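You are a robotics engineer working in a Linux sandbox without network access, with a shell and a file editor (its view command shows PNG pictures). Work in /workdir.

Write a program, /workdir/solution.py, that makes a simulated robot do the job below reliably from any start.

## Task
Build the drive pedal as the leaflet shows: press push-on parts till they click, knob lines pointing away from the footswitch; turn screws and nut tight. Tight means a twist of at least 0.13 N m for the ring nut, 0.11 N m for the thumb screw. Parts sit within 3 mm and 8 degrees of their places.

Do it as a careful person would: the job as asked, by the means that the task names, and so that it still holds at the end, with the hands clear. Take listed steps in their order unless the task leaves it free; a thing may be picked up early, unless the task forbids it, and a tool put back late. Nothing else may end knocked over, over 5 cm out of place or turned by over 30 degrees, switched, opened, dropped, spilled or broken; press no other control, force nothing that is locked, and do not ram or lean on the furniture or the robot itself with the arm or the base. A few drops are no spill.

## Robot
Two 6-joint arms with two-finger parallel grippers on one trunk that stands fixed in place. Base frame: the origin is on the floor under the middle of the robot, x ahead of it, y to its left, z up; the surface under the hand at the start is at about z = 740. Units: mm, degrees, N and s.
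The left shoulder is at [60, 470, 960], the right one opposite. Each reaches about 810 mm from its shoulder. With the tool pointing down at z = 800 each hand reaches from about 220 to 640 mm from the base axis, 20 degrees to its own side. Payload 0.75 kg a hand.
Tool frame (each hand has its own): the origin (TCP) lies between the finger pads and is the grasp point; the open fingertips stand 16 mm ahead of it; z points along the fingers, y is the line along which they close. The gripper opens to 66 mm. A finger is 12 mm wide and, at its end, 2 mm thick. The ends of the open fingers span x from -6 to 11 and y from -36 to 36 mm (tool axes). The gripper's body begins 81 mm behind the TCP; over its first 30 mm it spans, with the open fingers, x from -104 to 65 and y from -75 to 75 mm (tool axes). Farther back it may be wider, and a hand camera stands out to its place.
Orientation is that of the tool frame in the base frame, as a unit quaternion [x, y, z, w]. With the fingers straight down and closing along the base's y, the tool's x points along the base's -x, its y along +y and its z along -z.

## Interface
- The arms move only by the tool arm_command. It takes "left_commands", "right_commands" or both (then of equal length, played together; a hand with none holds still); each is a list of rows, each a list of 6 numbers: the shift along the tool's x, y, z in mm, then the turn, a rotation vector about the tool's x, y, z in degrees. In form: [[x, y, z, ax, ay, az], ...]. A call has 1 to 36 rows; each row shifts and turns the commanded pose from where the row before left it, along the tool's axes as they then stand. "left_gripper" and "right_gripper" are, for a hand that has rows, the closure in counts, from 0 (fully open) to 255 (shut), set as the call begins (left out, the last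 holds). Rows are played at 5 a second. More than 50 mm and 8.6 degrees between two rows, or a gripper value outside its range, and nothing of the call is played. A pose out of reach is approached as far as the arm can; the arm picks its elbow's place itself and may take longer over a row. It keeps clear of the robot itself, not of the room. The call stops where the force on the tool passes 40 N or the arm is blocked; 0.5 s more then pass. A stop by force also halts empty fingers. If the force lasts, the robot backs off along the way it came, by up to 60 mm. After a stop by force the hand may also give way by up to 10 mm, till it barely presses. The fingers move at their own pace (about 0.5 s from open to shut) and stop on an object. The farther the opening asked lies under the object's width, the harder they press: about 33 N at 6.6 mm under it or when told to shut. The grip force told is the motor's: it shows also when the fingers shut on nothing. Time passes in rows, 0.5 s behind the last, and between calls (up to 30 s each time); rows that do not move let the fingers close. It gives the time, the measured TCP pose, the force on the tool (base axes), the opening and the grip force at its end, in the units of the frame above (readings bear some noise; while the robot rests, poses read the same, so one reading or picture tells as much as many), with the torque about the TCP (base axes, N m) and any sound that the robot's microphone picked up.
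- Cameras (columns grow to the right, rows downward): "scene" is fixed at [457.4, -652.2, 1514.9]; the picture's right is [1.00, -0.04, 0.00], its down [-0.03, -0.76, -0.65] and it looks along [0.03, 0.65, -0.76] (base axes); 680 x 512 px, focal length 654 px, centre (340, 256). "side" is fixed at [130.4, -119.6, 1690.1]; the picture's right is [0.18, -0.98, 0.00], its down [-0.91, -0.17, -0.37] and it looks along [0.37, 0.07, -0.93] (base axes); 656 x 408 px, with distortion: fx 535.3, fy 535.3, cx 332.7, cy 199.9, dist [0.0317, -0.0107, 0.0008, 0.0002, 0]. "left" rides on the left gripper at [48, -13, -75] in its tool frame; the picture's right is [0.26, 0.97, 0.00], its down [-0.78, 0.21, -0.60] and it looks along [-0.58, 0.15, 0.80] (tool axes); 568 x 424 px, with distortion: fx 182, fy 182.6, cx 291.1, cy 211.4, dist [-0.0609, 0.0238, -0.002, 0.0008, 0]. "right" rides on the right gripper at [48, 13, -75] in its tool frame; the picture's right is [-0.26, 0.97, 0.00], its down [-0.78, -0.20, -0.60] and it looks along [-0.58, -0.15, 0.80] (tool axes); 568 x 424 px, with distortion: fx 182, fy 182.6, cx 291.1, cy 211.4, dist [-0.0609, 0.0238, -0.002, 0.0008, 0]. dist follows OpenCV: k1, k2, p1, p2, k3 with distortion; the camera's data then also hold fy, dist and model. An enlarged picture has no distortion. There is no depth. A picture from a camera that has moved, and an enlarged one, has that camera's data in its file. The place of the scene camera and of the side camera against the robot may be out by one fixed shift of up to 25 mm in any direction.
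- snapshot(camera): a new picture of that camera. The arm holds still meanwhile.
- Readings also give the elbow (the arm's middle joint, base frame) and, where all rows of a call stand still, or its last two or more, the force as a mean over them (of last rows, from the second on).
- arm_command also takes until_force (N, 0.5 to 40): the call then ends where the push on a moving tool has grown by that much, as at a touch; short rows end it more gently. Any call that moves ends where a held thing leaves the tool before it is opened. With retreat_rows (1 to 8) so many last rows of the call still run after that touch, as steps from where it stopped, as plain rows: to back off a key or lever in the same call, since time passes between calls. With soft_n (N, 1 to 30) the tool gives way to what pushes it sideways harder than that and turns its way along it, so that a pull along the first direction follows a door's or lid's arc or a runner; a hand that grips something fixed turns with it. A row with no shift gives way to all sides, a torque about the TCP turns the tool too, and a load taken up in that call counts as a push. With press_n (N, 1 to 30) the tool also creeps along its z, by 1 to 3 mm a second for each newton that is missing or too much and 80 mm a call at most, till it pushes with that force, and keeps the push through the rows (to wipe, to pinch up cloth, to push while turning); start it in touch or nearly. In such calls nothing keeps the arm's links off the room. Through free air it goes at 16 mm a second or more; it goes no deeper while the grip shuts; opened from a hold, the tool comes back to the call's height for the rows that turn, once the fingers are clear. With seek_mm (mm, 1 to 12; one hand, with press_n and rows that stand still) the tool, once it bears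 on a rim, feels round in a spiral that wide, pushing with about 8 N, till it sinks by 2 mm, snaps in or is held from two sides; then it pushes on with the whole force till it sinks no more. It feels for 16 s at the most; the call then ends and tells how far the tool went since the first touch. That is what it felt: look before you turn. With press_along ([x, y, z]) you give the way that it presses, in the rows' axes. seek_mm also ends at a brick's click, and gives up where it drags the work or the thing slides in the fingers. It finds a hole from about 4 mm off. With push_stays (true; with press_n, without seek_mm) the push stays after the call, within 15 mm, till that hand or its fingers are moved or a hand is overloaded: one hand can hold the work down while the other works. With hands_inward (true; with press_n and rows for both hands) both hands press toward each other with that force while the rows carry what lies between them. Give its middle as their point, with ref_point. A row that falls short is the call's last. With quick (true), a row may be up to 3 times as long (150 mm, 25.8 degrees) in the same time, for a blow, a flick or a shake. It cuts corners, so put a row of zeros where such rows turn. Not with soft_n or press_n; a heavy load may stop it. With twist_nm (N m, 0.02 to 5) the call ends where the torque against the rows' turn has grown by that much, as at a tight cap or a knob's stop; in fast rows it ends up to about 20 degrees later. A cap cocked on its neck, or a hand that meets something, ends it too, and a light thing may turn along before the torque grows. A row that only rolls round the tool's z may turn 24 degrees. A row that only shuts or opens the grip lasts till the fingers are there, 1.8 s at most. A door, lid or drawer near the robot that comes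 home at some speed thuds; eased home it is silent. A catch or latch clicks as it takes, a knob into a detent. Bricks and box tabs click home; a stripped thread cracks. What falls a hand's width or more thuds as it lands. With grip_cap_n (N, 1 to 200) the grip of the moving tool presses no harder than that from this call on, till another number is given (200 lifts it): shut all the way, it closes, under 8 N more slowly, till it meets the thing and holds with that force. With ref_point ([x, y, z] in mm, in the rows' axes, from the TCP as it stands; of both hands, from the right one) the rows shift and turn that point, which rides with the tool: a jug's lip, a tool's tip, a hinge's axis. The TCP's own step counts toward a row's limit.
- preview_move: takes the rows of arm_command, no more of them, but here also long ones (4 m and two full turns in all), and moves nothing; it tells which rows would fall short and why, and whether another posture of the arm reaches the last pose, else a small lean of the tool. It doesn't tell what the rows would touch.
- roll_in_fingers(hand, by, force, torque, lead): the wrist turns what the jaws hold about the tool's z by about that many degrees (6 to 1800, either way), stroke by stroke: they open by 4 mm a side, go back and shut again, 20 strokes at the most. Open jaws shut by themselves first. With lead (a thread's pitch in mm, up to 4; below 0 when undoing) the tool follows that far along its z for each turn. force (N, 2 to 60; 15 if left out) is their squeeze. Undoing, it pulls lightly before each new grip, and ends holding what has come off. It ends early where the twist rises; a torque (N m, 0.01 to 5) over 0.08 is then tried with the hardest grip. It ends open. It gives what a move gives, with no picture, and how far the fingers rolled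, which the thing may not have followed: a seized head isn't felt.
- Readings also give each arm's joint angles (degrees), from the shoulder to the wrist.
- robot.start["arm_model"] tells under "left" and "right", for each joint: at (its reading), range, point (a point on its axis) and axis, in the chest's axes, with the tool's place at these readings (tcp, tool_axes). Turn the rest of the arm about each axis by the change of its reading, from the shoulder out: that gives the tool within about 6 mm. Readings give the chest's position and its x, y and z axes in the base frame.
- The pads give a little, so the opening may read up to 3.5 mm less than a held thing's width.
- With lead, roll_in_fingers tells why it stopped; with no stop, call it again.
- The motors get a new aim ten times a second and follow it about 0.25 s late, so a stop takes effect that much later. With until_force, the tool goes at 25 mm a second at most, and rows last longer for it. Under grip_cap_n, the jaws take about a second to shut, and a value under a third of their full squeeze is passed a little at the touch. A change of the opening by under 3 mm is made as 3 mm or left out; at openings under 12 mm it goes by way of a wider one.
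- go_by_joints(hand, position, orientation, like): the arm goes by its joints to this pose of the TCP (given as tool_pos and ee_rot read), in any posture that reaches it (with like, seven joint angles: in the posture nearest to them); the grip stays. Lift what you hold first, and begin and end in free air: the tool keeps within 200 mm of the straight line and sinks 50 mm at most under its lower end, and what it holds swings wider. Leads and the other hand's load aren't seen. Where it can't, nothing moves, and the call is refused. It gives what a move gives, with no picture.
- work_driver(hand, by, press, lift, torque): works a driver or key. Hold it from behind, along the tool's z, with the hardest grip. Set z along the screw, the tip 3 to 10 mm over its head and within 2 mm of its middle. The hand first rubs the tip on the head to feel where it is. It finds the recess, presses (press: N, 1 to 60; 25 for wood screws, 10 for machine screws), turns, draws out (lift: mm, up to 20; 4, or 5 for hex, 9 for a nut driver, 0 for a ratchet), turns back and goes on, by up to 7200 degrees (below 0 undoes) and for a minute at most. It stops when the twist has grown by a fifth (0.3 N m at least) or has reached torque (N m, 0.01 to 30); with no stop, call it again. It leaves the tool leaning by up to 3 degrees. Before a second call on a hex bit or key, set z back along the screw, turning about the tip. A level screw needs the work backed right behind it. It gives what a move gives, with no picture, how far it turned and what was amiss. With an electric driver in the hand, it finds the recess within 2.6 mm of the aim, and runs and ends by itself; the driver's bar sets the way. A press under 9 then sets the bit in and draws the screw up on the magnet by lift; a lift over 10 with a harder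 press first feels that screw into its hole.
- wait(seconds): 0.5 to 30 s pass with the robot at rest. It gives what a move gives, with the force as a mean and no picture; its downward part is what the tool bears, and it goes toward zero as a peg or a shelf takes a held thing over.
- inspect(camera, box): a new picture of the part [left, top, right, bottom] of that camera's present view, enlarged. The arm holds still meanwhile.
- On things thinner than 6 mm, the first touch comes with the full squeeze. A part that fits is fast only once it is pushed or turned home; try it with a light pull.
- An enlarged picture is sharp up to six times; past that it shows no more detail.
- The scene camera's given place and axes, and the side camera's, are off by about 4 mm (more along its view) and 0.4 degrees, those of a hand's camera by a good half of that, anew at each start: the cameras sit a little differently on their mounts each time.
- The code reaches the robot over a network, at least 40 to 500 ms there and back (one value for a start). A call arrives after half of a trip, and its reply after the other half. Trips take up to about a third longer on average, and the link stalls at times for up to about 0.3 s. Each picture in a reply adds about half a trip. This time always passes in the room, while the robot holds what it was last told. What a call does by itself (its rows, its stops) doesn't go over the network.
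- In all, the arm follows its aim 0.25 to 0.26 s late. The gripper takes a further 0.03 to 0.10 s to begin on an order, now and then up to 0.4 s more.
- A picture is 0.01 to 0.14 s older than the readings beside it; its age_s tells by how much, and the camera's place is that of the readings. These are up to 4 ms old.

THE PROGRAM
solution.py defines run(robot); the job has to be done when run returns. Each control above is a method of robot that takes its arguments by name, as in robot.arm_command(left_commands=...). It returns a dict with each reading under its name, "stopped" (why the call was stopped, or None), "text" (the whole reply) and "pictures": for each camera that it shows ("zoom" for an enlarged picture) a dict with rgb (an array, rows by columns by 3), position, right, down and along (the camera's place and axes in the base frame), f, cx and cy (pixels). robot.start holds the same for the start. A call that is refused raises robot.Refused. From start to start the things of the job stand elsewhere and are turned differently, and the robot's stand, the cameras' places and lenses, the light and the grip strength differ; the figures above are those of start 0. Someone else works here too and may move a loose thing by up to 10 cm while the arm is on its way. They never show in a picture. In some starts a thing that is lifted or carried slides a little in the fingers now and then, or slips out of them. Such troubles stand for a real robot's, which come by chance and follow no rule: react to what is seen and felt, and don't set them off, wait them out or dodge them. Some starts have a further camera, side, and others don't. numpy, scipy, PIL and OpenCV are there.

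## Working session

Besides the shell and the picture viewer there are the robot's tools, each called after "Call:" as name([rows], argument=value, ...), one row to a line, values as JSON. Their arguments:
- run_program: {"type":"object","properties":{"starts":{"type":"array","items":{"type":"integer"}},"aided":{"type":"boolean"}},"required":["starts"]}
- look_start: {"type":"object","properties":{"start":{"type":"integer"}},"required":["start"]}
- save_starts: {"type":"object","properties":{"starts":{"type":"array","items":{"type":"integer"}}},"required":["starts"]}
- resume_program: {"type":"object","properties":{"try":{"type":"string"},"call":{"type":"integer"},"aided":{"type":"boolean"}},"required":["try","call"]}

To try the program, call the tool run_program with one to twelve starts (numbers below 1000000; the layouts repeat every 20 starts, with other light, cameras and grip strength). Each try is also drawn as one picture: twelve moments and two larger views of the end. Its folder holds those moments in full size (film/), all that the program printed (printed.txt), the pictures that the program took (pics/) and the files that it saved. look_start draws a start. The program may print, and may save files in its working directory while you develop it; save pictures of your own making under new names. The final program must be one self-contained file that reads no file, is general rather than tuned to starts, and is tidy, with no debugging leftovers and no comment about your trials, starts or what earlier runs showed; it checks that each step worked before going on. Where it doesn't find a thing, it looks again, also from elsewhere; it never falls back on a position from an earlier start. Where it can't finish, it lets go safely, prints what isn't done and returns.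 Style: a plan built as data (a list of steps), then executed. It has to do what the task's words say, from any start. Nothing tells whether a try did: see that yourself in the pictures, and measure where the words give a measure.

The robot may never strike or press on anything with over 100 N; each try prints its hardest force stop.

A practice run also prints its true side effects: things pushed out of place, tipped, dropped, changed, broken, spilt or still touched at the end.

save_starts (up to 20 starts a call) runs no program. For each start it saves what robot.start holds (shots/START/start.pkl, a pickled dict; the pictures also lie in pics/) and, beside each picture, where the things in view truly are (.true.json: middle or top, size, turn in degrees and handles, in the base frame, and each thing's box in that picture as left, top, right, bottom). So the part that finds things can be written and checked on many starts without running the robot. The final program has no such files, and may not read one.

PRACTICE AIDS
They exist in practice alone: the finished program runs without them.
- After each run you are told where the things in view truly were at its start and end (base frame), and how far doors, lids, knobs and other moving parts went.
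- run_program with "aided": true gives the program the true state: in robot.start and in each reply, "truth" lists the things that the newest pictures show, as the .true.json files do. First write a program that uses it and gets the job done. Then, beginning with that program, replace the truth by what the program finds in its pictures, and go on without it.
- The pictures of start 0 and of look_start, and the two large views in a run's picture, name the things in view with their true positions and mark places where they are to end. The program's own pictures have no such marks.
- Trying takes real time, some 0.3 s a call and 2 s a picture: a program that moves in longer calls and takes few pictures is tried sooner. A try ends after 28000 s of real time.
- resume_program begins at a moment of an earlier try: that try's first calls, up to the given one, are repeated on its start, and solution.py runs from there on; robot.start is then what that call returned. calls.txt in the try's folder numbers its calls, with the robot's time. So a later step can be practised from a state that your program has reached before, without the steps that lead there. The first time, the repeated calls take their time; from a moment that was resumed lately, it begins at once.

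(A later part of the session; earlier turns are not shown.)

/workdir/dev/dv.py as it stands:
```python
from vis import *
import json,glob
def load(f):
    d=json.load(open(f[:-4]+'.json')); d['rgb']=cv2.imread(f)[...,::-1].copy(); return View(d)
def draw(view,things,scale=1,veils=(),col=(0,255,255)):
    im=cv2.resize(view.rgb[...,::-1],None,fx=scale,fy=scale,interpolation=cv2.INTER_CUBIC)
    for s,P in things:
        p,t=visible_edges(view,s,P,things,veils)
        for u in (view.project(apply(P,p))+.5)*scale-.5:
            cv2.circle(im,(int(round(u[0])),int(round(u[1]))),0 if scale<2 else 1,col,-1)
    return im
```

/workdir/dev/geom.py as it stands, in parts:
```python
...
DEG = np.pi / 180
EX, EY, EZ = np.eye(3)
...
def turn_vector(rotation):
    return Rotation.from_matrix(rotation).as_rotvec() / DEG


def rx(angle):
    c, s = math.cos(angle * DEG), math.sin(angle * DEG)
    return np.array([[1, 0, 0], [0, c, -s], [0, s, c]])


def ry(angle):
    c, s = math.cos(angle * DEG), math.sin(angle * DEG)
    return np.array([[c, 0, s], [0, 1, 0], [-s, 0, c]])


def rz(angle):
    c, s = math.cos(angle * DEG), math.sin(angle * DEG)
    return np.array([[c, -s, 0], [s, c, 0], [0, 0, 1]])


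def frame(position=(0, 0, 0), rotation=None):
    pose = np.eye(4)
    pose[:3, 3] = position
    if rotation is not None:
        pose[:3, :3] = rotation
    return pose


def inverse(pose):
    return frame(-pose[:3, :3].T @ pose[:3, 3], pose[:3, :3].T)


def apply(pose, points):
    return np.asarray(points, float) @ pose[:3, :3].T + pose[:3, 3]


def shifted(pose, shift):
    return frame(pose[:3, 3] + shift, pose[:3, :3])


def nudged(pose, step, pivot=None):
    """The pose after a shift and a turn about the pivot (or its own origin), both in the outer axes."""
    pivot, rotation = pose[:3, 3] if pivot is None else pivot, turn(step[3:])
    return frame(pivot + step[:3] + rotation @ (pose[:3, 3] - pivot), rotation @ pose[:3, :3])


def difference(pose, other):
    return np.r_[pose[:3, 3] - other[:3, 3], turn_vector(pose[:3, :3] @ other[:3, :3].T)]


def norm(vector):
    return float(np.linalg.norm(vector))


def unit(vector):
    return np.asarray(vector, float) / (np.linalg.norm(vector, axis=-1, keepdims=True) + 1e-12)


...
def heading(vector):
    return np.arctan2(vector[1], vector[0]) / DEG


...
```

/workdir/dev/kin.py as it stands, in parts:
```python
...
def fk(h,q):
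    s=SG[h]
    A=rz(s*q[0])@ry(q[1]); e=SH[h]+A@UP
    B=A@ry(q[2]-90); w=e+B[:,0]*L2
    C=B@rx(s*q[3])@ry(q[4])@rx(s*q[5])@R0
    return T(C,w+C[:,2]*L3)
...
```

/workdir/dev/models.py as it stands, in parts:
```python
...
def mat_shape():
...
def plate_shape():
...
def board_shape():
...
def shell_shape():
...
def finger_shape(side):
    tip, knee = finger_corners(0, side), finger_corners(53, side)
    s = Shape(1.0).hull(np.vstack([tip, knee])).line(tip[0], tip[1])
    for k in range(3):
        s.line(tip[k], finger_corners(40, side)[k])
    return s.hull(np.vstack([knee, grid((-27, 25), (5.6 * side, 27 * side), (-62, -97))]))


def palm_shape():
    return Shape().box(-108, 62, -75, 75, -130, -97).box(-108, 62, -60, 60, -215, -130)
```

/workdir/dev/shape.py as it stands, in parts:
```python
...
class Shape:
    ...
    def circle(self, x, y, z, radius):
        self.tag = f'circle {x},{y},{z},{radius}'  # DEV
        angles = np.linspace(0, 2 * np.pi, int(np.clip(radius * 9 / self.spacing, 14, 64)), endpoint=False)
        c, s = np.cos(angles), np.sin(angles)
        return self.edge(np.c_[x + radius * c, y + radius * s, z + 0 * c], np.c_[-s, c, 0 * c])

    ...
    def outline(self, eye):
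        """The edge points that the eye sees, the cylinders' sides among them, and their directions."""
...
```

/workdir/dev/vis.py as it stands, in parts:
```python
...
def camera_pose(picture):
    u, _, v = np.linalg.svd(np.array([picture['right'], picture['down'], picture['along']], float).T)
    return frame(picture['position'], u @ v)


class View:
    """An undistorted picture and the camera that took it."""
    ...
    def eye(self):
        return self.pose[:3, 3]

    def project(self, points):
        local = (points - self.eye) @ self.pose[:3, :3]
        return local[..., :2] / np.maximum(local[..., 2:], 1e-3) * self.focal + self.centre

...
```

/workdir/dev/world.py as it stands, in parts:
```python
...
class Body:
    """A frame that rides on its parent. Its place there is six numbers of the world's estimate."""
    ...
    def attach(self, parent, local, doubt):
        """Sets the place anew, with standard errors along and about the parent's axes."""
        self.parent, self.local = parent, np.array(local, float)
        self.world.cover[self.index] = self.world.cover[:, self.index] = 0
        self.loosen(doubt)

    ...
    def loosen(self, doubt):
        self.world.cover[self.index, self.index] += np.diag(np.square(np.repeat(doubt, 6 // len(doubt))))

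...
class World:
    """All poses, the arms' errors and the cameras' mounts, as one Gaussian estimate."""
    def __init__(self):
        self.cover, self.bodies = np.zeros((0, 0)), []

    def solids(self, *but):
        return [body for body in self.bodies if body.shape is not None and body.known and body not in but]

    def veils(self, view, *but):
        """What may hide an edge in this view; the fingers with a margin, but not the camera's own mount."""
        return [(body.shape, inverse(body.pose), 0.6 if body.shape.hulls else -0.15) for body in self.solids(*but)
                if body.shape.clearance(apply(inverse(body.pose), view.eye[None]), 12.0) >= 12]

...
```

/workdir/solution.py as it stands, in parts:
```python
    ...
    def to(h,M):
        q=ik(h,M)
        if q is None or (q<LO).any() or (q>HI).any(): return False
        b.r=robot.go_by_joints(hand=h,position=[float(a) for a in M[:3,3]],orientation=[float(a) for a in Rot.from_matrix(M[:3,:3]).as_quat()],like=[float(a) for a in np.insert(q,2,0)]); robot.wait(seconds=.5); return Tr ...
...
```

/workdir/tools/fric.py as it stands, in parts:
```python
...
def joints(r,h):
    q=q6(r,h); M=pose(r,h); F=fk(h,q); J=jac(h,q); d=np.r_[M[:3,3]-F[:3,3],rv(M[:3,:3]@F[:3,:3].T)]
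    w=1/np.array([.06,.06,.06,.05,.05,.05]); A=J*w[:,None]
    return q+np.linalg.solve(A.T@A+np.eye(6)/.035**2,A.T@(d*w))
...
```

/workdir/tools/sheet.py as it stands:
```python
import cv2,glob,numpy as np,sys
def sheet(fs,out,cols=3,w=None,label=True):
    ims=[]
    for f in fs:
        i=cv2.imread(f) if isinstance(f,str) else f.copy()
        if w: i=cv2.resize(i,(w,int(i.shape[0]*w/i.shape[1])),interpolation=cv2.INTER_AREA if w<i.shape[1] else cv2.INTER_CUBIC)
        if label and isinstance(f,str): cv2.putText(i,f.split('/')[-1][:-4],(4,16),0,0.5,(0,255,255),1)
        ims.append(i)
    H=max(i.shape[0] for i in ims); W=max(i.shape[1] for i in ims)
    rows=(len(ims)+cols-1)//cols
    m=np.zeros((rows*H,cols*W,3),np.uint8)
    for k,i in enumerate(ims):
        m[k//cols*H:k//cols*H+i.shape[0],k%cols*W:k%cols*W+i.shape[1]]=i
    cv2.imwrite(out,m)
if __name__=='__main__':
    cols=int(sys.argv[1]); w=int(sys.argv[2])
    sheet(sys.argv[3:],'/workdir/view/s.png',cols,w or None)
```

```bash
cd /workdir
cat > dev/arm.py <<'E'
from world import *  # DEV


# ---------------------------------------------------------------- the arms

SHOULDERS = {'left': np.array([60.0, 470, 960]), 'right': np.array([60.0, -470, 960])}
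UPPER_ARM, FOREARM, WRIST_TO_TOOL = np.array([59.55, 0, 300]), 300.0, 199.7
TIP = frame((3.4, 0, 16))
LOWEST, HIGHEST = np.array([-165, -95, 24, -165, 16, -166.0]), np.array([165, 66, 165, 165, 120, 166.0])
SAG = np.array([0, 0.0029, 0.0015, 0.0027, 0.0027, 0])
STICKING = np.array([0.12, 0.45, 0.28, 0.08, 0.08, 0.08])
STIFFNESS = np.array([43, 265, 227, 78, 37, 10.4]) * 1000 * DEG
SLACK = np.array([0.2, 0.05])
FULL_OPENING = 66.0


class Trouble(Exception):
    """A step did not go as it should."""


def chain(shoulder, q):
    """A point and the axis of each joint, and the pose of the fingertips."""
    upper = rz(q[0]) @ ry(q[1])
    fore = upper @ ry(q[2] - 90)
    twisted = fore @ rx(q[3])
    tool = twisted @ ry(q[4]) @ rx(q[5]) @ ry(90)
    elbow = shoulder + upper @ UPPER_ARM
    wrist = elbow + FOREARM * fore[:, 0]
    points = np.array([shoulder, shoulder, elbow, wrist, wrist, wrist])
    axes = np.array([EZ, upper[:, 1], upper[:, 1], fore[:, 0], twisted[:, 1], tool[:, 2]])
    return points, axes, frame(wrist + WRIST_TO_TOOL * tool[:, 2], tool) @ TIP


def jacobian(points, axes, pivot):
    return np.vstack([np.cross(axes, pivot - points).T * DEG, axes.T])


def postures(shoulder, poses):
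    """The joint angles for fingertip poses; not a number where they are too far."""
    tools = np.asarray(poses) @ inverse(TIP)
    wrist = tools[..., :3, 3] - WRIST_TO_TOOL * tools[..., :3, 2] - shoulder
    waist, out, up = np.arctan2(wrist[..., 1], wrist[..., 0]), np.hypot(wrist[..., 0], wrist[..., 1]), wrist[..., 2]
    span, upper, crook = np.hypot(out, up), norm(UPPER_ARM), math.atan2(UPPER_ARM[0], UPPER_ARM[2])
    with np.errstate(invalid='ignore'):
        lift = np.arctan2(out, up) - np.arccos((upper ** 2 + span ** 2 - FOREARM ** 2) / (2 * upper * span)) - crook
        elbow = np.pi - np.arccos((upper ** 2 + FOREARM ** 2 - span ** 2) / (2 * upper * FOREARM)) + crook
    pitch = lift + elbow - np.pi / 2
    ahead = np.stack([np.cos(waist) * np.cos(pitch), np.sin(waist) * np.cos(pitch), -np.sin(pitch)], -1)
    aside = np.stack([-np.sin(waist), np.cos(waist), 0 * waist], -1)
    w = np.stack([ahead, aside, np.cross(ahead, aside)], -2) @ tools[..., :3, :3] @ ry(-90)
    return np.stack([waist, lift, elbow, np.arctan2(w[..., 1, 0], -w[..., 2, 0]), np.arccos(w[..., 0, 0].clip(-1, 1)),
                     np.arctan2(w[..., 0, 1], w[..., 0, 2])], -1) / DEG


def leeway(q):
    """How many degrees these postures keep from the nearest limit."""
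    return np.nan_to_num(np.minimum(q - LOWEST, HIGHEST - q).min(-1), nan=-90)


def between(start, end, share):
    return nudged(start, difference(end, start) * share)


def eased(length, stride):
    """The shares of a way for rows that start and end gently."""
    count = int(math.ceil(1.4 * length / stride + 0.01))
    even = np.arange(1, count + 1) / count
    return even - 0.7 * np.sin(2 * np.pi * even) / (2 * np.pi)


class Joints(Body):
    """The fingertips' pose by the motors' readings; its six numbers are the joints' zero errors."""

    def __init__(self, world, side):
        super().__init__(world, side + ' arm', None, np.eye(4), [1.5])
        self.shoulder, self.reading, self.zero = SHOULDERS[side], np.zeros(6), np.zeros(6)

    def slopes(self, pivot):
        slopes = np.zeros((6, len(self.world.cover)))
        slopes[:, self.index] = jacobian(self.points, self.axes, pivot)
        return slopes

    def correct(self, step):
        self.zero = self.zero + step
        self.points, self.axes, self.local = chain(self.shoulder, self.reading + self.zero)


class Arm:
    """One arm with its gripper and camera. Its joints are soft and stick, so it steers them by their readings."""

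    def __init__(self, robot, world, side):
        self.robot, self.world, self.side, self.shoulder = robot, world, side, SHOULDERS[side]
        self.signs = np.array([1, 1, 1, 1, 1, 1] if side == 'right' else [-1, 1, 1, -1, 1, -1])
        self.joints = Joints(world, side)
        self.hand = Body(world, side + ' hand', self.joints, np.eye(4), SLACK, palm_shape())
        self.fingers = [Body(world, side + ' finger', self.hand, np.eye(4), [0], finger_shape(k)) for k in (-1, 1)]
        self.gap, self.aim, self.trim, self.sounds = -1.0, None, np.zeros((3, 6)), ''
        self.read(robot.start)
        self.lens = robot.start['pictures'][side]
        self.camera = Body(world, side + ' camera', self.hand, inverse(self.hand.pose) @ camera_pose(self.lens), [2.5, 0.25])

    @property
    def q(self):
        return self.joints.reading

    @property
    def pose(self):
        return self.hand.pose

    def read(self, reply):
        """Takes the joint angles from a reply, sharpened by the tool's pose in it."""
        q = np.delete(reply[self.side + '_joint angles'], 2) * self.signs
        told = frame(reply[self.side + '_tool_pos'], Rotation.from_quat(reply[self.side + '_ee_rot']).as_matrix()) @ TIP
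        points, axes, pose = chain(self.shoulder, q)
        slopes = jacobian(points, axes, pose[:3, 3])
        q = q + np.linalg.solve(slopes.T @ slopes + 2.5 * np.eye(6), slopes.T @ difference(told, pose))
        self.world.fade(self.hand, math.exp(-norm(q - self.q) / 40), SLACK)
        self.joints.reading = q
        self.joints.correct(np.zeros(6))
        if abs(reply[self.side + '_finger_gap'] - self.gap) > 0.25:
            self.gap = reply[self.side + '_finger_gap']
            for finger, k in zip(self.fingers, (-1, 1)):
                finger.attach(self.hand, frame((0, k * self.gap / 2, 0)), [0.03, 0.15, 0.03, 0.05, 0.05, 0.05])

    def postures(self, poses):
        """The readings at which the fingertips truly have these poses."""
        return postures(self.shoulder, np.asarray(poses) @ inverse(self.hand.local)) - self.joints.zero

    def pose_at(self, q):
        return chain(self.shoulder, q + self.joints.zero)[2] @ self.hand.local

    def aim_for(self, q, ways=np.zeros(6, int), force=np.zeros(3)):
        """The aim that brings the joints to q from these sides, against their weight, friction and a force."""
        points, axes, pose = chain(self.shoulder, q)
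        weight = np.cross(points[5] + 95 * axes[5] - points, -EZ)
        sag = SAG * (axes * weight).sum(1)
        torque = (axes * np.cross(pose[:3, 3] - points, force)).sum(1)
        friction = STICKING + [0, 0.55 * abs(sag[1]), 0, 0, 0, 0]
        return q - sag + torque / STIFFNESS + friction * ways + self.trim[ways, np.arange(6)]

    def aims_along(self, path, force=np.zeros(3)):
        """The aims that lead through the postures and then leave the joints free of strain."""
        steps = np.diff([self.q, *path], axis=0)
        ways = np.where(np.abs(steps) > 0.002, np.sign(steps), 0).astype(int)
        aims = [self.aim_for(q, way, force) for q, way in zip([self.q, *path], [ways[0], *ways])]
        return aims + [aims[-1]] * 2, ways[-1]

    def rows(self, aims):
        """The rows of arm_command that lead through the aims."""
        rows, last = [], chain(self.shoulder, self.aim)[2] @ inverse(TIP)
        for aim in aims:
            start, end = last, chain(self.shoulder, aim)[2] @ inverse(TIP)
            step = difference(end, start)
            count = int(max(norm(step[:3]) / 49, norm(step[3:]) / 8.4)) + 1
            for k in range(1, count + 1):
                pose = between(start, end, k / count)
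                row, last = inverse(last) @ pose, pose
                rows.append([float(value) for value in (*row[:3, 3], *turn_vector(row[:3, :3]))])
        self.aim = aims[-1]
        return rows

    def play(self, aims, opening=None, **options):
        play({self: aims}, {self: opening}, **options)

    def anchor(self, q):
        """Goes by the joints to a posture, after which the aim is known again."""
        aim = self.aim_for(q)
        tool = chain(self.shoulder, aim)[2] @ inverse(TIP)
        self.world.hear(self.robot.go_by_joints(
            hand=self.side, position=tool[:3, 3].tolist(), orientation=Rotation.from_matrix(tool[:3, :3]).as_quat().tolist(),
            like=np.insert(aim * self.signs, 2, 0).tolist()))
        self.aim = aim

    def follow(self, path, opening=None, learn=True):
        aims, ways = self.aims_along(path)
        self.play(aims + [self.aim_for(path[-1])], opening)
        if learn:
            miss = np.clip(path[-1] - self.q, -0.4, 0.4) * np.abs(ways)
            self.trim[ways, np.arange(6)] += 0.5 * miss
            self.trim[0] = (self.trim[1] + self.trim[-1]) / 2

    def straight(self, goal, stride=15.0, start=None):
        """The postures along the straight way of the fingertips."""
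        start = self.pose if start is None else start
        step = difference(goal, start)
        path = self.postures([between(start, goal, share) for share in eased(max(norm(step[:3]), 3 * norm(step[3:])), stride)])
        if not leeway(path).min() > -6:
            raise Trouble('the way is out of reach')
        return list(path)

    def settle(self, goal, within=0.3, pivot=None, tries=6):
        """Corrects with as few joints as will do, till the pivot (or the fingertips) is within so many mm."""
        for _ in range(tries):
            error = difference(goal, self.pose)
            point = self.pose[:3, 3] if pivot is None else apply(self.pose, pivot)
            error[:3] += np.cross(error[3:] * DEG, point - self.pose[:3, 3])
            scale = np.array([1, 1, 0.6, 0.25, 0.25, 0.25])
            print('   settle', error.round(2)) if self.world.verbose > 1 else None  # DEV
            if norm(error * scale) < within:
                return True
            slopes = jacobian(self.joints.points, self.joints.axes, point) * scale[:, None]
            best = (np.inf, None)
            for used in itertools.product((0, 1), repeat=6):
                part = slopes * used
                step = np.linalg.solve(part.T @ part + 1e-3 * np.eye(6), part.T @ (error * scale))
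                cost = norm(error * scale - part @ step) ** 2 + np.dot(used, [0.06, 0.1, 0.06, 0.01, 0.01, 0.005])
                best = min(best, (cost, tuple(step)))
            self.follow([self.q + best[1]])
        return False

    def go(self, goal, stride=15.0, within=None, opening=None, pivot=None):
        self.follow(self.straight(goal, stride), opening)
        if within:
            self.settle(goal, within, pivot)

    def grip(self, opening, **options):
        """Sets the fingers and gives the gap that they come to."""
        self.play([self.aim] * 3, opening, **options)
        return self.gap

    def look(self, point, radius):
        """An enlarged picture of the surroundings of a point."""
        lens, local = self.lens, apply(inverse(self.camera.pose), point)
        matrix = np.array([[lens['f'], 0, lens['cx']], [0, lens.get('fy', lens['f']), lens['cy']], [0, 0, 1]])
        middle = cv2.projectPoints(local[None], np.zeros(3), np.zeros(3), matrix, np.array(lens.get('dist', np.zeros(5))))[0]
        size = np.array(lens['rgb'].shape[1::-1])
        half = size / 2 * np.clip(2 * radius * lens['f'] / max(local[2], 20) / size[1], 1 / 6, 0.9)
        middle = np.clip(middle.ravel(), half + 1, size - half - 1)
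        reply = self.robot.inspect(camera=self.side, box=np.r_[middle - half, middle + half].tolist())
        view = View(reply['pictures']['zoom'], self.camera)
        self.world.views.append((self.side, self.q.copy(), self.gap, reply['pictures']['zoom']))  # DEV
        return view


def play(aims, openings={}, **options):
    """Plays aims on one arm or both together."""
    rows = {arm: arm.rows(aims[arm]) for arm in aims}
    count, any_arm = max(map(len, rows.values())), next(iter(aims))
    for first in range(0, count, 36):
        orders = dict(options)
        for arm in rows:
            orders[arm.side + '_commands'] = (rows[arm] + [[0.0] * 6] * (count - len(rows[arm])))[first:first + 36]
            if openings.get(arm) is not None:
                orders[arm.side + '_gripper'] = int(np.clip(round(255 * (1 - openings[arm] / FULL_OPENING)), 0, 255))
        reply = any_arm.world.hear(any_arm.robot.arm_command(**orders))
        if reply['stopped']:
            for arm in rows:
                arm.aim = arm.aim_for(arm.q)
            any_arm.world.stopped = reply['stopped']
            return
E
python - <<'E'
import re
s=open('/workdir/dev/world.py').read()
s=s.replace("""        self.cover, self.bodies = np.zeros((0, 0)), []
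""","""        self.cover, self.bodies, self.arms = np.zeros((0, 0)), [], []
        self.reply, self.stopped = None, None
        self.verbose, self.views = 1, []  # DEV

    def hear(self, reply):
        self.reply = reply
        for arm in self.arms:
            arm.read(reply)
        return reply

    def fade(self, body, keep, doubt):
        \"\"\"Lets a small error that changes with the posture become partly unknown again.\"\"\"
        body.local = nudged(np.eye(4), keep * difference(body.local, np.eye(4)))
        self.cover[body.index] *= keep
        self.cover[:, body.index] *= keep
        body.loosen(doubt * math.sqrt(1 - keep * keep))
""")
open('/workdir/dev/world.py','w').write(s)
s=open('/workdir/dev/geom.py').read()
open('/workdir/dev/dv.py','w').write('''from arm import *
import json,glob,pickle,sys
sys.path.insert(0,'/workdir/tools')
from sheet import sheet
np.set_printoptions(suppress=True,precision=2,linewidth=200)
def draw(view,world,scale=1,only=None,col=(0,255,255),text=None):
    im=cv2.resize(view.rgb[...,::-1],None,fx=scale,fy=scale,interpolation=cv2.INTER_CUBIC)
    for b in only or world.solids():
        if not len(b.shape.points): continue
        p,t=view.outline(b.shape,b.pose,world.veils(view,b),3000)
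        for u in (view.project(p)+.5)*scale-.5:
            cv2.circle(im,(int(round(u[0])),int(round(u[1]))),0 if scale<2 else 1,col,-1)
    if text: cv2.putText(im,text,(4,16),0,.5,(0,255,255),1)
    return im
def things(reply):
    t=reply['truth']; return t['things'] if isinstance(t,dict) else t
def tool(yaw,lean=0,roll=0):
    return rz(yaw)@ry(180-lean)@rz(roll)
''')
E
cat > /tmp/a.py <<'E'
import sys; sys.path.insert(0,'/workdir/dev')
from dv import *
import kin
rng=np.random.default_rng(0)
for i in range(3):
    q=rng.uniform(LOWEST,HIGHEST)*[1,.5,1,1,1,1]; q[1]=abs(q[1]); q[2]=70
    P=chain(SHOULDERS['right'],q)[2]; print(np.abs(P-kin.fk('right',q)@TIP).max(), np.abs(postures(SHOULDERS['right'],P)-q).max())
print(np.abs(tool(20,30,40)-kin.tool(20,30,40)).max())
E
python /tmp/a.py
```

```text
5.551115123125783e-17 2.842170943040401e-14
2.842170943040401e-14 4.263256414560601e-14
1.4210854715202004e-14 3.197442310920451e-14
1.6653345369377348e-16
```

```bash
cd /workdir && cat > dev/lab.py <<'E'
from dv import *
import time
def setup(robot):
    w=World(); w.arms=[Arm(robot,w,s) for s in ('left','right')]
    T=things(robot.start); c={t['name']:t for t in T}
    p=np.array(c['nylon washer']['centre'])-[15,-90,0]
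    w.mat=Body(w,'mat',None,frame((p[0],p[1],749)),[3,3,.1,.02,.02,.5],mat_shape())
    w.plate=Body(w,'plate',w.mat,np.eye(4),[.7,.7,.05,.05,.05,.4],plate_shape())
    return w,T
def travel(arm,goal,height=860,within=None,opening=None):
    here=arm.pose
    up=shifted(here,EZ*max(0,height-here[2,3])); over=shifted(goal,EZ*max(0,height-goal[2,3]))
    path=arm.straight(up,25) if up[2,3]>here[2,3]+1 else [arm.q]
    a,b=path[-1],arm.postures(over)
    if not leeway(b)>-6: raise Trouble('far')
    path+= [a+(b-a)*s for s in eased(np.abs((b-a)*[1.5,1.5,1.5,1,1,.5]).max(),5.5)]
    if over[2,3]>goal[2,3]+1: path+=arm.straight(goal,20,over)
    arm.follow(path,opening)
    if within: arm.settle(goal,within)
def home(arm):
    k=1 if arm.side=='left' else -1
    return frame((330,k*400,930),tool(-k*15))
def facing(arm,point,distance,lean,roll,yaw=0):
    R=tool(heading(point-arm.shoulder)+yaw,lean,roll)
    return frame(point-R@[10,0,distance],R)
def fingers(arm,out=None):
    v=arm.look(apply(arm.pose,(0,0,-14)),max(24,arm.gap*.6))
    m=[arm.world.fit(v,f) for f in arm.fingers]
    if out is not None: out.append(draw(v,arm.world,1,arm.fingers,text=str(np.round(m,2))))
    return m
E
cat > solution.py <<'E'
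import sys; sys.path.insert(0,'/workdir/dev')
from lab import *
def run(robot):
    w,T=setup(robot); L,R=w.arms; out=[]
    for a in w.arms: a.anchor(a.postures(home(a)))
    for a in w.arms:
        for g in (12,30):
            a.grip(g); fingers(a,out); print(a.side,[f.last for f in a.fingers],a.camera.local[:3,3])
    a=R
    for p,d,lean,roll,yaw in [((15,-200,0),130,10,0,0),((0,-90,0),110,25,80,0),((-40,0,0),100,35,-60,10),((50,-200,0),100,30,-100,-20),((15,-230,0),70,0,120,0),((0,0,0),80,45,0,0)]:
        P=apply(w.mat.pose,p); travel(a,facing(a,P,d,lean,roll,yaw)); v=a.look(P,d*.8+30); t=time.process_time()
        m=[w.fit(v,b) for b in (w.mat,w.plate)]
        print(w.reply['clock'],round(time.process_time()-t,2),getattr(w.mat,'last',0),getattr(w.plate,'last',0),a.joints.zero); out.append(draw(v,w,1,text=str(np.round(m,2))))
    print(np.sqrt(np.diag(w.cover))[a.joints.index],w.mat.pose[:3,3])
    rng=np.random.default_rng(1); w.verbose=2
    for base in (frame((400,-150,830),tool(40)),frame((450,-150,830),tool(70,40,100))):
        travel(a,base)
        for size in (30,30,5,5,1.5,1.5):
            goal=shifted(base,size*unit(rng.normal(size=3))); print(size,w.reply['clock']); a.go(goal,within=.3); base=goal
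            q=a.pose.copy(); w.hear(robot.wait(seconds=2)); print('   creep',difference(a.pose,q)[:3])
        print(a.trim)
    sheet(out,'o.png',4); pickle.dump(w.views,open('views.pkl','wb'))
E
```

```text
(no output)
```

Call:
run_program(starts=[5], aided=true)

```text
start 5: the program crashed; ended at 52 s after 22 calls; force stops 0; side effects: none; picture: runs/015_start5/film.png
truly, at the start (base frame, mm): block battery middle [416.0, 215.0, 757.0], turned -109.0 degrees; circuit board middle [530.0, 126.0, 781.0], turned -90.0 degrees; pedal shell middle [530.0, 40.0, 766.0], turned -90.0 degrees; nylon washer middle [545.0, -150.0, 758.0], turned -90.0 degrees; transistor middle [587.0, -117.0, 753.0], turned 159.0 degrees; transistor middle [637.0, -242.0, 753.0], turned 166.0 degrees; transistor middle [574.0, -253.0, 753.0], turned -160.0 degrees; blue capacitor middle [640.0, -276.0, 754.0], turned 101.0 degrees; yellow capacitor middle [569.0, -288.0, 754.0], turned 150.0 degrees; red lamp middle [641.0, -326.0, 753.0], turned 32.0 degrees; ring nut middle [545.0, -205.0, 761.0], turned -90.0 degrees; footswitch cap middle [445.0, -223.0, 755.0], turned 122.0 degrees; pointer knob middle [359.0, -88.0, 748.0], turned -179.0 degrees; pointer knob middle [378.0, -295.0, 748.0], turned 140.0 degrees; pointer knob middle [496.0, -285.0, 757.0], turned -128.0 degrees; thumb screw middle [679.0, -256.0, 748.0], turned -13.0 degrees
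truly, at the end (base frame, mm): block battery middle [416.0, 215.0, 757.0], turned -109.0 degrees; circuit board middle [530.0, 126.0, 781.0], turned -90.0 degrees; pedal shell middle [530.0, 40.0, 766.0], turned -90.0 degrees; nylon washer middle [545.0, -150.0, 758.0], turned -90.0 degrees; transistor middle [587.0, -117.0, 753.0], turned 159.0 degrees; transistor middle [637.0, -242.0, 753.0], turned 166.0 degrees; transistor middle [574.0, -253.0, 753.0], turned -160.0 degrees; blue capacitor middle [640.0, -276.0, 754.0], turned 101.0 degrees; yellow capacitor middle [569.0, -288.0, 754.0], turned 150.0 degrees; red lamp middle [641.0, -326.0, 753.0], turned 32.0 degrees; ring nut middle [545.0, -205.0, 761.0], turned -90.0 degrees; footswitch cap middle [445.0, -223.0, 755.0], turned 122.0 degrees; pointer knob middle [359.0, -88.0, 748.0], turned -179.0 degrees; pointer knob middle [378.0, -295.0, 748.0], turned 140.0 degrees; pointer knob middle [496.0, -285.0, 757.0], turned -128.0 degrees; thumb screw middle [679.0, -256.0, 748.0], turned -13.0 degrees
left [(array([ 0.2, -1.7,  0.7, -0.4, -0.2,  0.3]), 0.68, 66, 2.1), (array([ 1.7, -1.4, -3.1,  1.3, -0.4, -0.8]), 0.53, 75, 49.8)] [ 45.72 -10.24 -93.17]
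left [(array([ 1.4,  0.6, -2.6, -1.1,  0. ,  0.9]), 0.64, 69, 30.7), (array([ 0.5, -0.7, -0.9,  1.4, -0.3, -1.2]), 0.46, 73, 40.3)] [ 47.13 -10.68 -96.89]
right [(array([-0.7,  3.4,  2.3, -0.8, -0.4,  0.4]), 0.56, 77, 9.6), (array([ 2. , -1.1, -3.5,  0.8,  0. , -0.9]), 0.7, 67, 33.7)] [ 45.41   9.86 -92.04]
right [(array([ 0.4,  0.6, -1. , -1.1, -0.4,  1.2]), 0.5, 73, 29.6), (array([ 1. , -0.7, -1.6,  1.2,  0.1, -1.3]), 0.65, 69, 45.7)] [ 46.44  10.12 -94.89]
18.8 0.12 (array([ 4.8,  3.9,  4.1, -1.1, -1.8,  1.7]), 0.79, 361, 2.6) (array([-0. , -0.4, -0.2,  0. , -0.1,  0.1]), 0.89, 56, 0.4) [-1.05  0.24 -0.13  1.8   1.13  0.18]
24.3 0.1 (array([ 1.4,  0.9,  2. ,  0.7, -0.9,  0.2]), 0.74, 330, 16.8) (array([-0.1,  0.3,  0.1,  0.1, -0.1,  0.2]), 0.68, 334, 1.2) [-0.8   0.26 -0.48  1.73  2.4   0.89]
34.3 0.14 (array([-2.4,  1.4, -0.8, -0.1,  0.3,  0.4]), 0.66, 218, 6.7) (array([-0.2,  0.1, -0.1,  0. , -0.1, -0. ]), 0.71, 646, 1.7) [-0.98  0.21 -0.28  2.03  2.14  0.48]
40.0 0.03 (array([ 0. ,  0.2,  0.4, -0.1,  0. , -0.1]), 0.82, 415, 2.8) (array([-0.2,  0.1, -0.1,  0. , -0.1, -0. ]), 0.71, 646, 1.7) [-0.99  0.33 -0.44  2.1   2.14  0.39]
50.9 0.02 (array([-0.1, -0.1, -0.3, -0.1, -0.3, -0.1]), 0.67, 295, 6.4) (array([-0.2,  0.1, -0.1,  0. , -0.1, -0. ]), 0.71, 646, 1.7) [-1.    0.24 -0.33  2.14  2.17  0.38]
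Traceback (most recent call last):
  File "solution.py", line 11, in run
    P=apply(w.mat.pose,p); travel(a,facing(a,P,d,lean,roll,yaw)); v=a.look(P,d*.8+30); t=time.process_time()
                           ~~~~~~^^^^^^^^^^^^^^^^^^^^^^^^^^^^^^^
  File "/workdir/dev/lab.py", line 15, in travel
    if not leeway(b)>-6: raise Trouble('far')
                         ^^^^^^^^^^^^^^^^^^^^
arm.Trouble: far
```

```bash
cd /workdir && sed -i 's/((0,0,0),80,45,0,0)/((0,0,0),80,30,0,0)/; s/a.grip(g); fingers(a,out); print.*/a.grip(g); v=a.look(apply(a.pose,(0,0,-14)),24); out.append(draw(v,w,1,a.fingers))/' solution.py
```

```text
(no output)
```

Call:
run_program(starts=[5], aided=true)

```text
start 5: the program ran to its end; ended at 260 s after 122 calls; force stops 0; side effects: none; picture: runs/016_start5/film.png
truly, at the start (base frame, mm): block battery middle [416.0, 215.0, 757.0], turned -109.0 degrees; circuit board middle [530.0, 126.0, 781.0], turned -90.0 degrees; pedal shell middle [530.0, 40.0, 766.0], turned -90.0 degrees; nylon washer middle [545.0, -150.0, 758.0], turned -90.0 degrees; transistor middle [587.0, -117.0, 753.0], turned 159.0 degrees; transistor middle [637.0, -242.0, 753.0], turned 166.0 degrees; transistor middle [574.0, -253.0, 753.0], turned -160.0 degrees; blue capacitor middle [640.0, -276.0, 754.0], turned 101.0 degrees; yellow capacitor middle [569.0, -288.0, 754.0], turned 150.0 degrees; red lamp middle [641.0, -326.0, 753.0], turned 32.0 degrees; ring nut middle [545.0, -205.0, 761.0], turned -90.0 degrees; footswitch cap middle [445.0, -223.0, 755.0], turned 122.0 degrees; pointer knob middle [359.0, -88.0, 748.0], turned -179.0 degrees; pointer knob middle [378.0, -295.0, 748.0], turned 140.0 degrees; pointer knob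 middle [496.0, -285.0, 757.0], turned -128.0 degrees; thumb screw middle [679.0, -256.0, 748.0], turned -13.0 degrees
truly, at the end (base frame, mm): block battery middle [416.0, 215.0, 757.0], turned -109.0 degrees; circuit board middle [530.0, 126.0, 781.0], turned -90.0 degrees; pedal shell middle [530.0, 40.0, 766.0], turned -90.0 degrees; nylon washer middle [545.0, -150.0, 758.0], turned -90.0 degrees; transistor middle [587.0, -117.0, 753.0], turned 159.0 degrees; transistor middle [637.0, -242.0, 753.0], turned 166.0 degrees; transistor middle [574.0, -253.0, 753.0], turned -160.0 degrees; blue capacitor middle [640.0, -276.0, 754.0], turned 101.0 degrees; yellow capacitor middle [569.0, -288.0, 754.0], turned 150.0 degrees; red lamp middle [641.0, -326.0, 753.0], turned 32.0 degrees; ring nut middle [545.0, -205.0, 761.0], turned -90.0 degrees; footswitch cap middle [445.0, -223.0, 755.0], turned 122.0 degrees; pointer knob middle [359.0, -88.0, 748.0], turned -179.0 degrees; pointer knob middle [378.0, -295.0, 748.0], turned 140.0 degrees; pointer knob middle [496.0, -285.0, 757.0], turned -128.0 degrees; thumb screw middle [679.0, -256.0, 748.0], turned -13.0 degrees
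.8
   settle [ 0.57 -0.83 -0.88 -0.16  0.02  0.1 ]
   settle [ 0.32 -0.02  0.47 -0.13  0.15  0.1 ]
   settle [ 0.43  0.1   0.23 -0.1   0.13  0.1 ]
   settle [ 0.34  0.19  0.04 -0.11  0.14  0.11]
   settle [-0.58  0.29 -0.12 -0.02  0.38  0.1 ]
   settle [-0.39  0.37 -0.03  0.    0.36  0.09]
   creep [-0.13  0.42  0.39]
[[ 0.06 -0.07  0.18  0.14 -0.19  0.01]
 [ 0.16 -0.06  0.28  0.21 -0.02  0.02]
 [-0.04 -0.08  0.08  0.08 -0.37  0.  ]]
30 164.5
   settle [-0.18  0.23 -0.7   0.17  0.14  0.26]
   settle [-0.29  0.09 -0.38  0.44  0.34  0.18]
   settle [-0.18  0.11 -0.41  0.44  0.34  0.18]
   settle [-0.05  0.09 -0.5   0.45  0.32  0.23]
   settle [-0.05 -0.   -0.6   0.44  0.33  0.22]
   settle [ 0.07 -0.15 -0.36  0.02  0.34  0.68]
   creep [-0.4  -0.01 -0.1 ]
30 180.6
   settle [ 1.6  -0.39  0.26  0.27 -0.07 -0.16]
   settle [ 1.13  0.1   0.35  0.42 -0.   -0.1 ]
   settle [-1.07  0.97  0.21  0.51  0.11  0.81]
   settle [-0.25 -0.55 -0.99  0.01  0.12  0.31]
   settle [ 0.14  1.2   0.39  0.63 -0.06  0.28]
   settle [ 0.47  0.5   0.36  0.13 -0.03  0.51]
   creep [0.06 0.03 0.23]
5 196.9
   settle [-0.3  -0.32 -0.17 -0.21 -0.03  0.29]
   settle [-0.76 -0.15 -0.52 -0.31  0.02  0.33]
   settle [ 0.58 -0.11 -0.17 -0.18 -0.2   0.04]
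   settle [ 0.35 -0.34 -0.49 -0.25 -0.11  0.07]
   settle [ 0.44  1.18  0.52  0.28  0.06 -0.18]
   settle [-0.36 -0.69 -1.06 -0.44 -0.06  0.29]
   creep [-0.02  0.2   0.28]
5 212.5
   settle [-0.43 -0.29 -0.93  0.03  0.15 -0.01]
   settle [ 0.86  0.73  0.38 -0.06 -0.17  0.44]
   settle [-0.33  0.87  0.4  -0.02  0.13  0.56]
   settle [ 0.59 -0.23 -0.53 -0.25  0.18  0.13]
   settle [0.22 0.04 0.47 0.23 0.32 0.54]
   settle [ 0.2  -0.03  0.26  0.23  0.37  0.54]
   creep [-0.06  0.02 -0.03]
1.5 228.2
   settle [ 0.33  0.18 -0.6  -0.02  0.1   0.06]
   settle [ 0.13  0.27 -0.36  0.21  0.25  0.14]
   settle [ 0.61 -0.34 -0.47  0.17  0.16  0.33]
   settle [ 0.07 -0.15 -0.88  0.12  0.4   0.15]
   settle [-0.99 -0.   -1.07  0.04  0.63  0.45]
   settle [-0.76 -0.06 -0.47  0.42  0.88  0.41]
   creep [0.42 0.09 0.51]
1.5 244.1
   settle [-0.83 -0.87 -0.38 -0.16  0.15 -0.02]
   settle [ 0.72  1.11  1.06  0.36 -0.4  -0.13]
   settle [-0.99 -0.33 -0.79 -0.3  -0.07  0.24]
   settle [ 0.36  0.87  0.58  0.29 -0.13 -0.27]
   settle [-0.55 -0.32 -0.86 -0.25  0.04 -0.23]
   settle [ 0.23  1.06  0.47  0.27 -0.25 -0.18]
   creep [-0.07 -0.19  0.12]
[[ 0.01  0.05  0.15  0.52 -0.11 -0.41]
 [ 0.12 -0.01  0.25  0.3  -0.05 -0.6 ]
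 [-0.1   0.11  0.05  0.75 -0.17 -0.22]]
```

```bash
cd /workdir && head -75 runs/016_start5/printed.txt | cut -c1-190
```

```text
18.5 0.13 (array([ 8.1,  7.5,  0.9, -1. , -2.1,  1.7]), 0.77, 359, 3.4) (array([ 0.2, -0.5, -0.4, -0. , -0.1,  0. ]), 0.86, 62, 0.7) [-1.26 -0.35  0.23  1.86  1.62 -0.11]
23.9 0.1 (array([ 3.7, -3.4,  1.8,  0.3, -0.9,  0.1]), 0.71, 332, 10.8) (array([-0.4,  0.1,  0.1,  0.1,  0. ,  0.1]), 0.69, 388, 1.1) [-0.93  0.15 -0.61  2.03  2.42  0.45]
33.9 0.1 (array([-0.9,  2. ,  0.2,  0. , -0.1,  0.2]), 0.65, 226, 2.4) (array([-0.1,  0.1, -0.1,  0. , -0.1,  0. ]), 0.7, 645, 0.9) [-0.96 -0.27  0.09  2.04  2.18  0.59]
39.5 0.02 (array([ 1.5, -0. ,  0.8,  0. , -0.2, -0.2]), 0.79, 415, 14.9) (array([-0.1,  0.1, -0.1,  0. , -0.1,  0. ]), 0.7, 645, 0.9) [-1.05  0.11 -0.25  2.15  2.11  0.25]
50.3 0.03 (array([-1.3,  0.1, -0.3, -0.1, -0.2, -0.1]), 0.66, 295, 13.6) (array([-0.1,  0.1, -0.1,  0. , -0.1,  0. ]), 0.7, 645, 0.9) [-1.06  0.32 -0.47  2.17  2.2   0.27]
58.5 0.04 (array([-0.3, -0.5,  0. , -0.1, -0.1, -0. ]), 0.66, 154, 4.4) (array([ 0.3,  0.2, -0.2,  0. , -0. , -0.1]), 0.67, 523, 2.8) [-1.06  0.15 -0.29  2.16  2.18  0.33]
[0.24 0.18 0.22 0.07 0.07 0.26] [526.47 -61.03 748.98]
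30 63.6
   settle [-0.58  0.66 -0.4   0.04  0.08  0.01]
   settle [-0.39  0.54 -0.42 -0.04  0.06  0.03]
   settle [-0.12  1.17  0.99 -0.04  0.07  0.06]
   settle [ 0.13 -0.52  0.38 -0.45 -0.04  0.02]
   settle [ 0.56  0.23 -0.06 -0.28 -0.22  0.04]
   settle [-0.15 -0.33 -0.42 -0.42 -0.06  0.04]
   creep [ 0.   -0.18 -0.  ]
30 79.7
   settle [-0.38  0.52  0.84  0.13 -0.22 -0.22]
   settle [-0.84 -0.25 -0.54  0.07 -0.14 -0.24]
   settle [ 1.08  0.16  0.74 -0.01 -0.6  -0.14]
   settle [-0.58 -0.57 -0.77 -0.02 -0.19 -0.22]
   settle [-0.45  0.68  0.45  0.17 -0.11 -0.27]
   settle [-0.42  0.3  -0.45  0.18 -0.15 -0.28]
   creep [-0.06  0.13  0.2 ]
5 95.7
   settle [-0.22 -0.56 -1.46 -0.19  0.21  0.19]
   settle [ 0.49 -0.13 -0.17 -0.2   0.22  0.25]
   settle [-0.82 -0.11 -0.11 -0.2   0.56  0.15]
   settle [ 0.07 -0.81 -0.34 -0.42  0.3   0.29]
   settle [ 0.09 -0.16 -0.44 -0.24  0.32  0.24]
   settle [-0.04 -0.26 -0.43 -0.25  0.36  0.2 ]
   creep [-0.09 -0.19 -0.02]
5 111.3
   settle [ 0.57  0.76  1.9   0.24 -0.18  0.1 ]
   settle [ 0.38  0.46  0.29  0.28 -0.22  0.1 ]
   settle [ 0.27  0.35  0.21  0.24 -0.18  0.1 ]
   settle [ 0.17  0.35  0.02  0.22 -0.16  0.1 ]
   settle [-0.2  -0.93 -0.13 -0.13 -0.07  0.18]
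   settle [-0.1  -0.63 -0.14 -0.03 -0.08  0.16]
   creep [0.32 0.19 0.39]
1.5 127.0
   settle [-1.13  0.28 -0.35  0.12 -0.03 -0.  ]
   settle [ 0.15 -0.64 -0.43 -0.16 -0.43  0.04]
   settle [ 0.51  0.41 -0.26  0.14 -0.49  0.03]
   settle [-0.64  0.6  -0.2   0.24 -0.17  0.11]
   settle [-0.6   0.47 -0.28  0.2  -0.13  0.09]
   settle [-0.51  0.28 -0.38  0.18 -0.13  0.08]
   creep [-0.12 -0.22 -0.08]
1.5 142.8
   settle [ 0.57 -0.83 -0.88 -0.16  0.02  0.1 ]
   settle [ 0.32 -0.02  0.47 -0.13  0.15  0.1 ]
   settle [ 0.43  0.1   0.23 -0.1   0.13  0.1 ]
   settle [ 0.34  0.19  0.04 -0.11  0.14  0.11]
   settle [-0.58  0.29 -0.12 -0.02  0.38  0.1 ]
   settle [-0.39  0.37 -0.03  0.    0.36  0.09]
   creep [-0.13  0.42  0.39]
[[ 0.06 -0.07  0.18  0.14 -0.19  0.01]
 [ 0.16 -0.06  0.28  0.21 -0.02  0.02]
 [-0.04 -0.08  0.08  0.08 -0.37  0.  ]]
30 164.5
   settle [-0.18  0.23 -0.7   0.17  0.14  0.26]
   settle [-0.29  0.09 -0.38  0.44  0.34  0.18]
   settle [-0.18  0.11 -0.41  0.44  0.34  0.18]
   settle [-0.05  0.09 -0.5   0.45  0.32  0.23]
   settle [-0.05 -0.   -0.6   0.44  0.33  0.22]
   settle [ 0.07 -0.15 -0.36  0.02  0.34  0.68]
   creep [-0.4  -0.01 -0.1 ]
30 180.6
   settle [ 1.6  -0.39  0.26  0.27 -0.07 -0.16]
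   settle [ 1.13  0.1   0.35  0.42 -0.   -0.1 ]
   settle [-1.07  0.97  0.21  0.51  0.11  0.81]
   settle [-0.25 -0.55 -0.99  0.01  0.12  0.31]
   settle [ 0.14  1.2   0.39  0.63 -0.06  0.28]
   settle [ 0.47  0.5   0.36  0.13 -0.03  0.51]
   creep [0.06 0.03 0.23]
5 196.9
```

View /workdir/runs/016_start5/o.png

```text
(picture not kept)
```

```bash
cd /workdir && cat > tools/fing2.py <<'E'
import sys; sys.path.insert(0,'/workdir/dev')
from lab import *
L=pickle.load(open('runs/009_start5/log.pkl','rb'))
st=pickle.load(open('shots/5/start.pkl','rb'))
class F: start=st
w=World(); w.arms=[Arm(F,w,s) for s in ('left','right')]
print([(l[0],l[1] if not hasattr(l[1],'shape') else '') for l in L[:14]], len(L))
E
python tools/fing2.py; grep -n "log.append" -B6 runs/009_start5/solution.py | cut -c1-220; sed -n 1,30p tools/handfit.py | cut -c1-200
```

```text
[('finger0', 'right'), ('finger0', 'right'), ('finger128', 'right'), ('finger128', 'right'), ('finger215', 'right'), ('finger215', 'right'), ('finger255', 'right'), ('finger255', 'right'), ('other90', 'left'), ('other0', 'left'), ('other-90', 'left'), ('pose', 'right'), ('pose', 'right'), ('pose', 'right')] 55
2-from arm0 import *
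3-def run(robot):
4-    b=Bot(robot)
5-    b.cmd['right']=T(tool(90,45),(400,-20,950));b.cmd['left']=T(tool(-90,45),(400,60,1000))
6-    log=[]
7-    def shot(tag,h,z,c=(291,200)):
8:        r=b.hz(h,z,c); log.append((tag,h,r['pictures']['zoom'],b.r,b.cmd[h]))
import sys; sys.path.insert(0,'/workdir/dev'); sys.path.insert(0,'/workdir/tools')
from dv import *
from models import *
from sheet import sheet
import kin,pickle,time
rng=np.random.default_rng(0)
L=[l for l in pickle.load(open('/workdir/runs/009_start5/log.pkl','rb')) if l[0]=='pose']
M=frame((365,-39,749),rz(-11.5))
th=[(mat_shape(),M),(plate_shape(),M.copy()),(shell_shape(),M@frame((0,100,0))),(board_shape(),M@frame((0,186,8)))]
def mask(h,u):
    # fingers open, zoom 1.6
    m=np.zeros((421,568),np.uint8)
    P=[np.array([(205,262),(217,285),(200,421),(0,421),(0,375)]),np.array([(375,218),(568,225),(568,421),(470,421),(375,252)])]
    for p in P:
        if h=='left': p=p*[-1,1]+[568,0]
        cv2.fillPoly(m,[p.astype(np.int32)],1)
    m=cv2.dilate(m,np.ones((15,15)))
    u=np.clip(u,0,[567,420]).astype(int)
    return m[u[:,1],u[:,0]]>0
def pts(v,h,th):
    X=[];Tn=[]
    for s,P in th:
        p,t=visible_edges(v,s,P,th); X.append(apply(P,p)); Tn.append(t@P[:3,:3].T)
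    X=np.vstack(X);Tn=np.vstack(Tn); k=~mask(h,v.project(X))
    return X[k],Tn[k]
def search(v,h,piv,sig):
    X,Tn=pts(v,h,th); k=rng.permutation(len(X))[:250]; X=X[k];Tn=Tn[k]
    u,n=image_normals(v,X,Tn)
    Ju=edge_slopes(v,X,np.tile([1.,0],(len(X),1)),piv); Jv=edge_slopes(v,X,np.tile([0,1.],(len(X),1)),piv)
    x=rng.normal(size=(3000,6))*sig
```

```bash
cd /workdir && cat >> dev/lab.py <<'E'
def big(w,T):
    c={t['name']:t for t in T}
    for n,nm,sh,dz in (('shell','pedal shell',shell_shape(),17),('board','circuit board',board_shape(),24.4)):
        t=c[nm]; b=Body(w,n,None,np.eye(4),[0],sh); b.put(w.mat,frame(np.array(t['centre'])-[0,0,dz],rz(t['yaw']+90)),[2,2,.3,.3,.3,1]); setattr(w,n,b)
def try_travel(a,goal,**k):
    if leeway(a.postures(goal))<0 or leeway(a.postures(shifted(goal,EZ*max(0,860-goal[2,3]))))<0: return False
    travel(a,goal,**k); return True
E
cat > solution.py <<'E'
import sys; sys.path.insert(0,'/workdir/dev')
from lab import *
def run(robot):
    w,T=setup(robot); L,R=w.arms; big(w,T); rng=np.random.default_rng(0); tags=[]
    for a in w.arms: a.anchor(a.postures(home(a)))
    for a in w.arms:
        a.grip(66); n=0
        while n<16:
            p=(rng.uniform(-60,60),rng.uniform(-230,0) if a is R else rng.uniform(0,190),0); d=rng.uniform(70,140)
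            P=apply(w.mat.pose,p); G=facing(a,P,d,rng.uniform(0,40),rng.uniform(-150,150),rng.uniform(-40,40))
            if G[2,3]<835 or not try_travel(a,G): continue
            n+=1; v=a.look(P,d*.6+20); tags.append('pose')
            m=[w.fit(v,b) for b in (w.mat,w.plate,w.shell,w.board)]
        print(a.side,a.joints.zero,a.camera.local[:3,3],np.sqrt(np.diag(w.cover))[a.camera.index])
        travel(a,home(a))
        for g in (3,15,30,45):
            a.grip(g); a.look(apply(a.pose,(0,0,-14)),max(24,g*.6)); tags.append('own')
    P=np.array([400,-30,880.])
    for roll in (0,50,90,135,-90):
        travel(R,frame(P,tool(70,20,roll))); R.grip(20)
        for yaw,lean in ((-100,70),(-50,70)):
            Rr=tool(yaw,lean,0)
            G=frame(P+[0,0,20]-Rr@[20,0,70],Rr)
            if leeway(L.postures(G))>-6:
                travel(L,G); w.views.append(('right',R.q.copy(),R.gap,None)); tags.append('state'); L.look(P+[0,0,20],45); tags.append('other')
        travel(L,home(L))
    pickle.dump((robot.start,tags,w.views),open('views.pkl','wb'))
E
```

```text
(no output)
```

Call:
run_program(starts=[5], aided=true)

```text
start 5: the program ran to its end; ended at 470 s after 141 calls; force stops 0; side effects: none; picture: runs/017_start5/film.png
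truly, at the start (base frame, mm): block battery middle [416.0, 215.0, 757.0], turned -109.0 degrees; circuit board middle [530.0, 126.0, 781.0], turned -90.0 degrees; pedal shell middle [530.0, 40.0, 766.0], turned -90.0 degrees; nylon washer middle [545.0, -150.0, 758.0], turned -90.0 degrees; transistor middle [587.0, -117.0, 753.0], turned 159.0 degrees; transistor middle [637.0, -242.0, 753.0], turned 166.0 degrees; transistor middle [574.0, -253.0, 753.0], turned -160.0 degrees; blue capacitor middle [640.0, -276.0, 754.0], turned 101.0 degrees; yellow capacitor middle [569.0, -288.0, 754.0], turned 150.0 degrees; red lamp middle [641.0, -326.0, 753.0], turned 32.0 degrees; ring nut middle [545.0, -205.0, 761.0], turned -90.0 degrees; footswitch cap middle [445.0, -223.0, 755.0], turned 122.0 degrees; pointer knob middle [359.0, -88.0, 748.0], turned -179.0 degrees; pointer knob middle [378.0, -295.0, 748.0], turned 140.0 degrees; pointer knob middle [496.0, -285.0, 757.0], turned -128.0 degrees; thumb screw middle [679.0, -256.0, 748.0], turned -13.0 degrees
truly, at the end (base frame, mm): block battery middle [416.0, 215.0, 757.0], turned -109.0 degrees; circuit board middle [530.0, 126.0, 781.0], turned -90.0 degrees; pedal shell middle [530.0, 40.0, 766.0], turned -90.0 degrees; nylon washer middle [545.0, -150.0, 758.0], turned -90.0 degrees; transistor middle [587.0, -117.0, 753.0], turned 159.0 degrees; transistor middle [637.0, -242.0, 753.0], turned 166.0 degrees; transistor middle [574.0, -253.0, 753.0], turned -160.0 degrees; blue capacitor middle [640.0, -276.0, 754.0], turned 101.0 degrees; yellow capacitor middle [569.0, -288.0, 754.0], turned 150.0 degrees; red lamp middle [641.0, -326.0, 753.0], turned 32.0 degrees; ring nut middle [545.0, -205.0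, 761.0], turned -90.0 degrees; footswitch cap middle [445.0, -223.0, 755.0], turned 122.0 degrees; pointer knob middle [359.0, -88.0, 748.0], turned -179.0 degrees; pointer knob middle [378.0, -295.0, 748.0], turned 140.0 degrees; pointer knob middle [496.0, -285.0, 757.0], turned -128.0 degrees; thumb screw middle [679.0, -256.0, 748.0], turned -13.0 degrees
left [ 0.02 -3.48  2.79 -1.03 -0.71  2.16] [ 51.49 -13.13 -80.99] [0.29 0.42 0.68 0.08 0.08 0.24]
right [-0.93 -0.23  0.37  1.84  1.92  0.56] [ 47.16  10.74 -94.39] [0.15 0.25 0.38 0.03 0.04 0.24]
```

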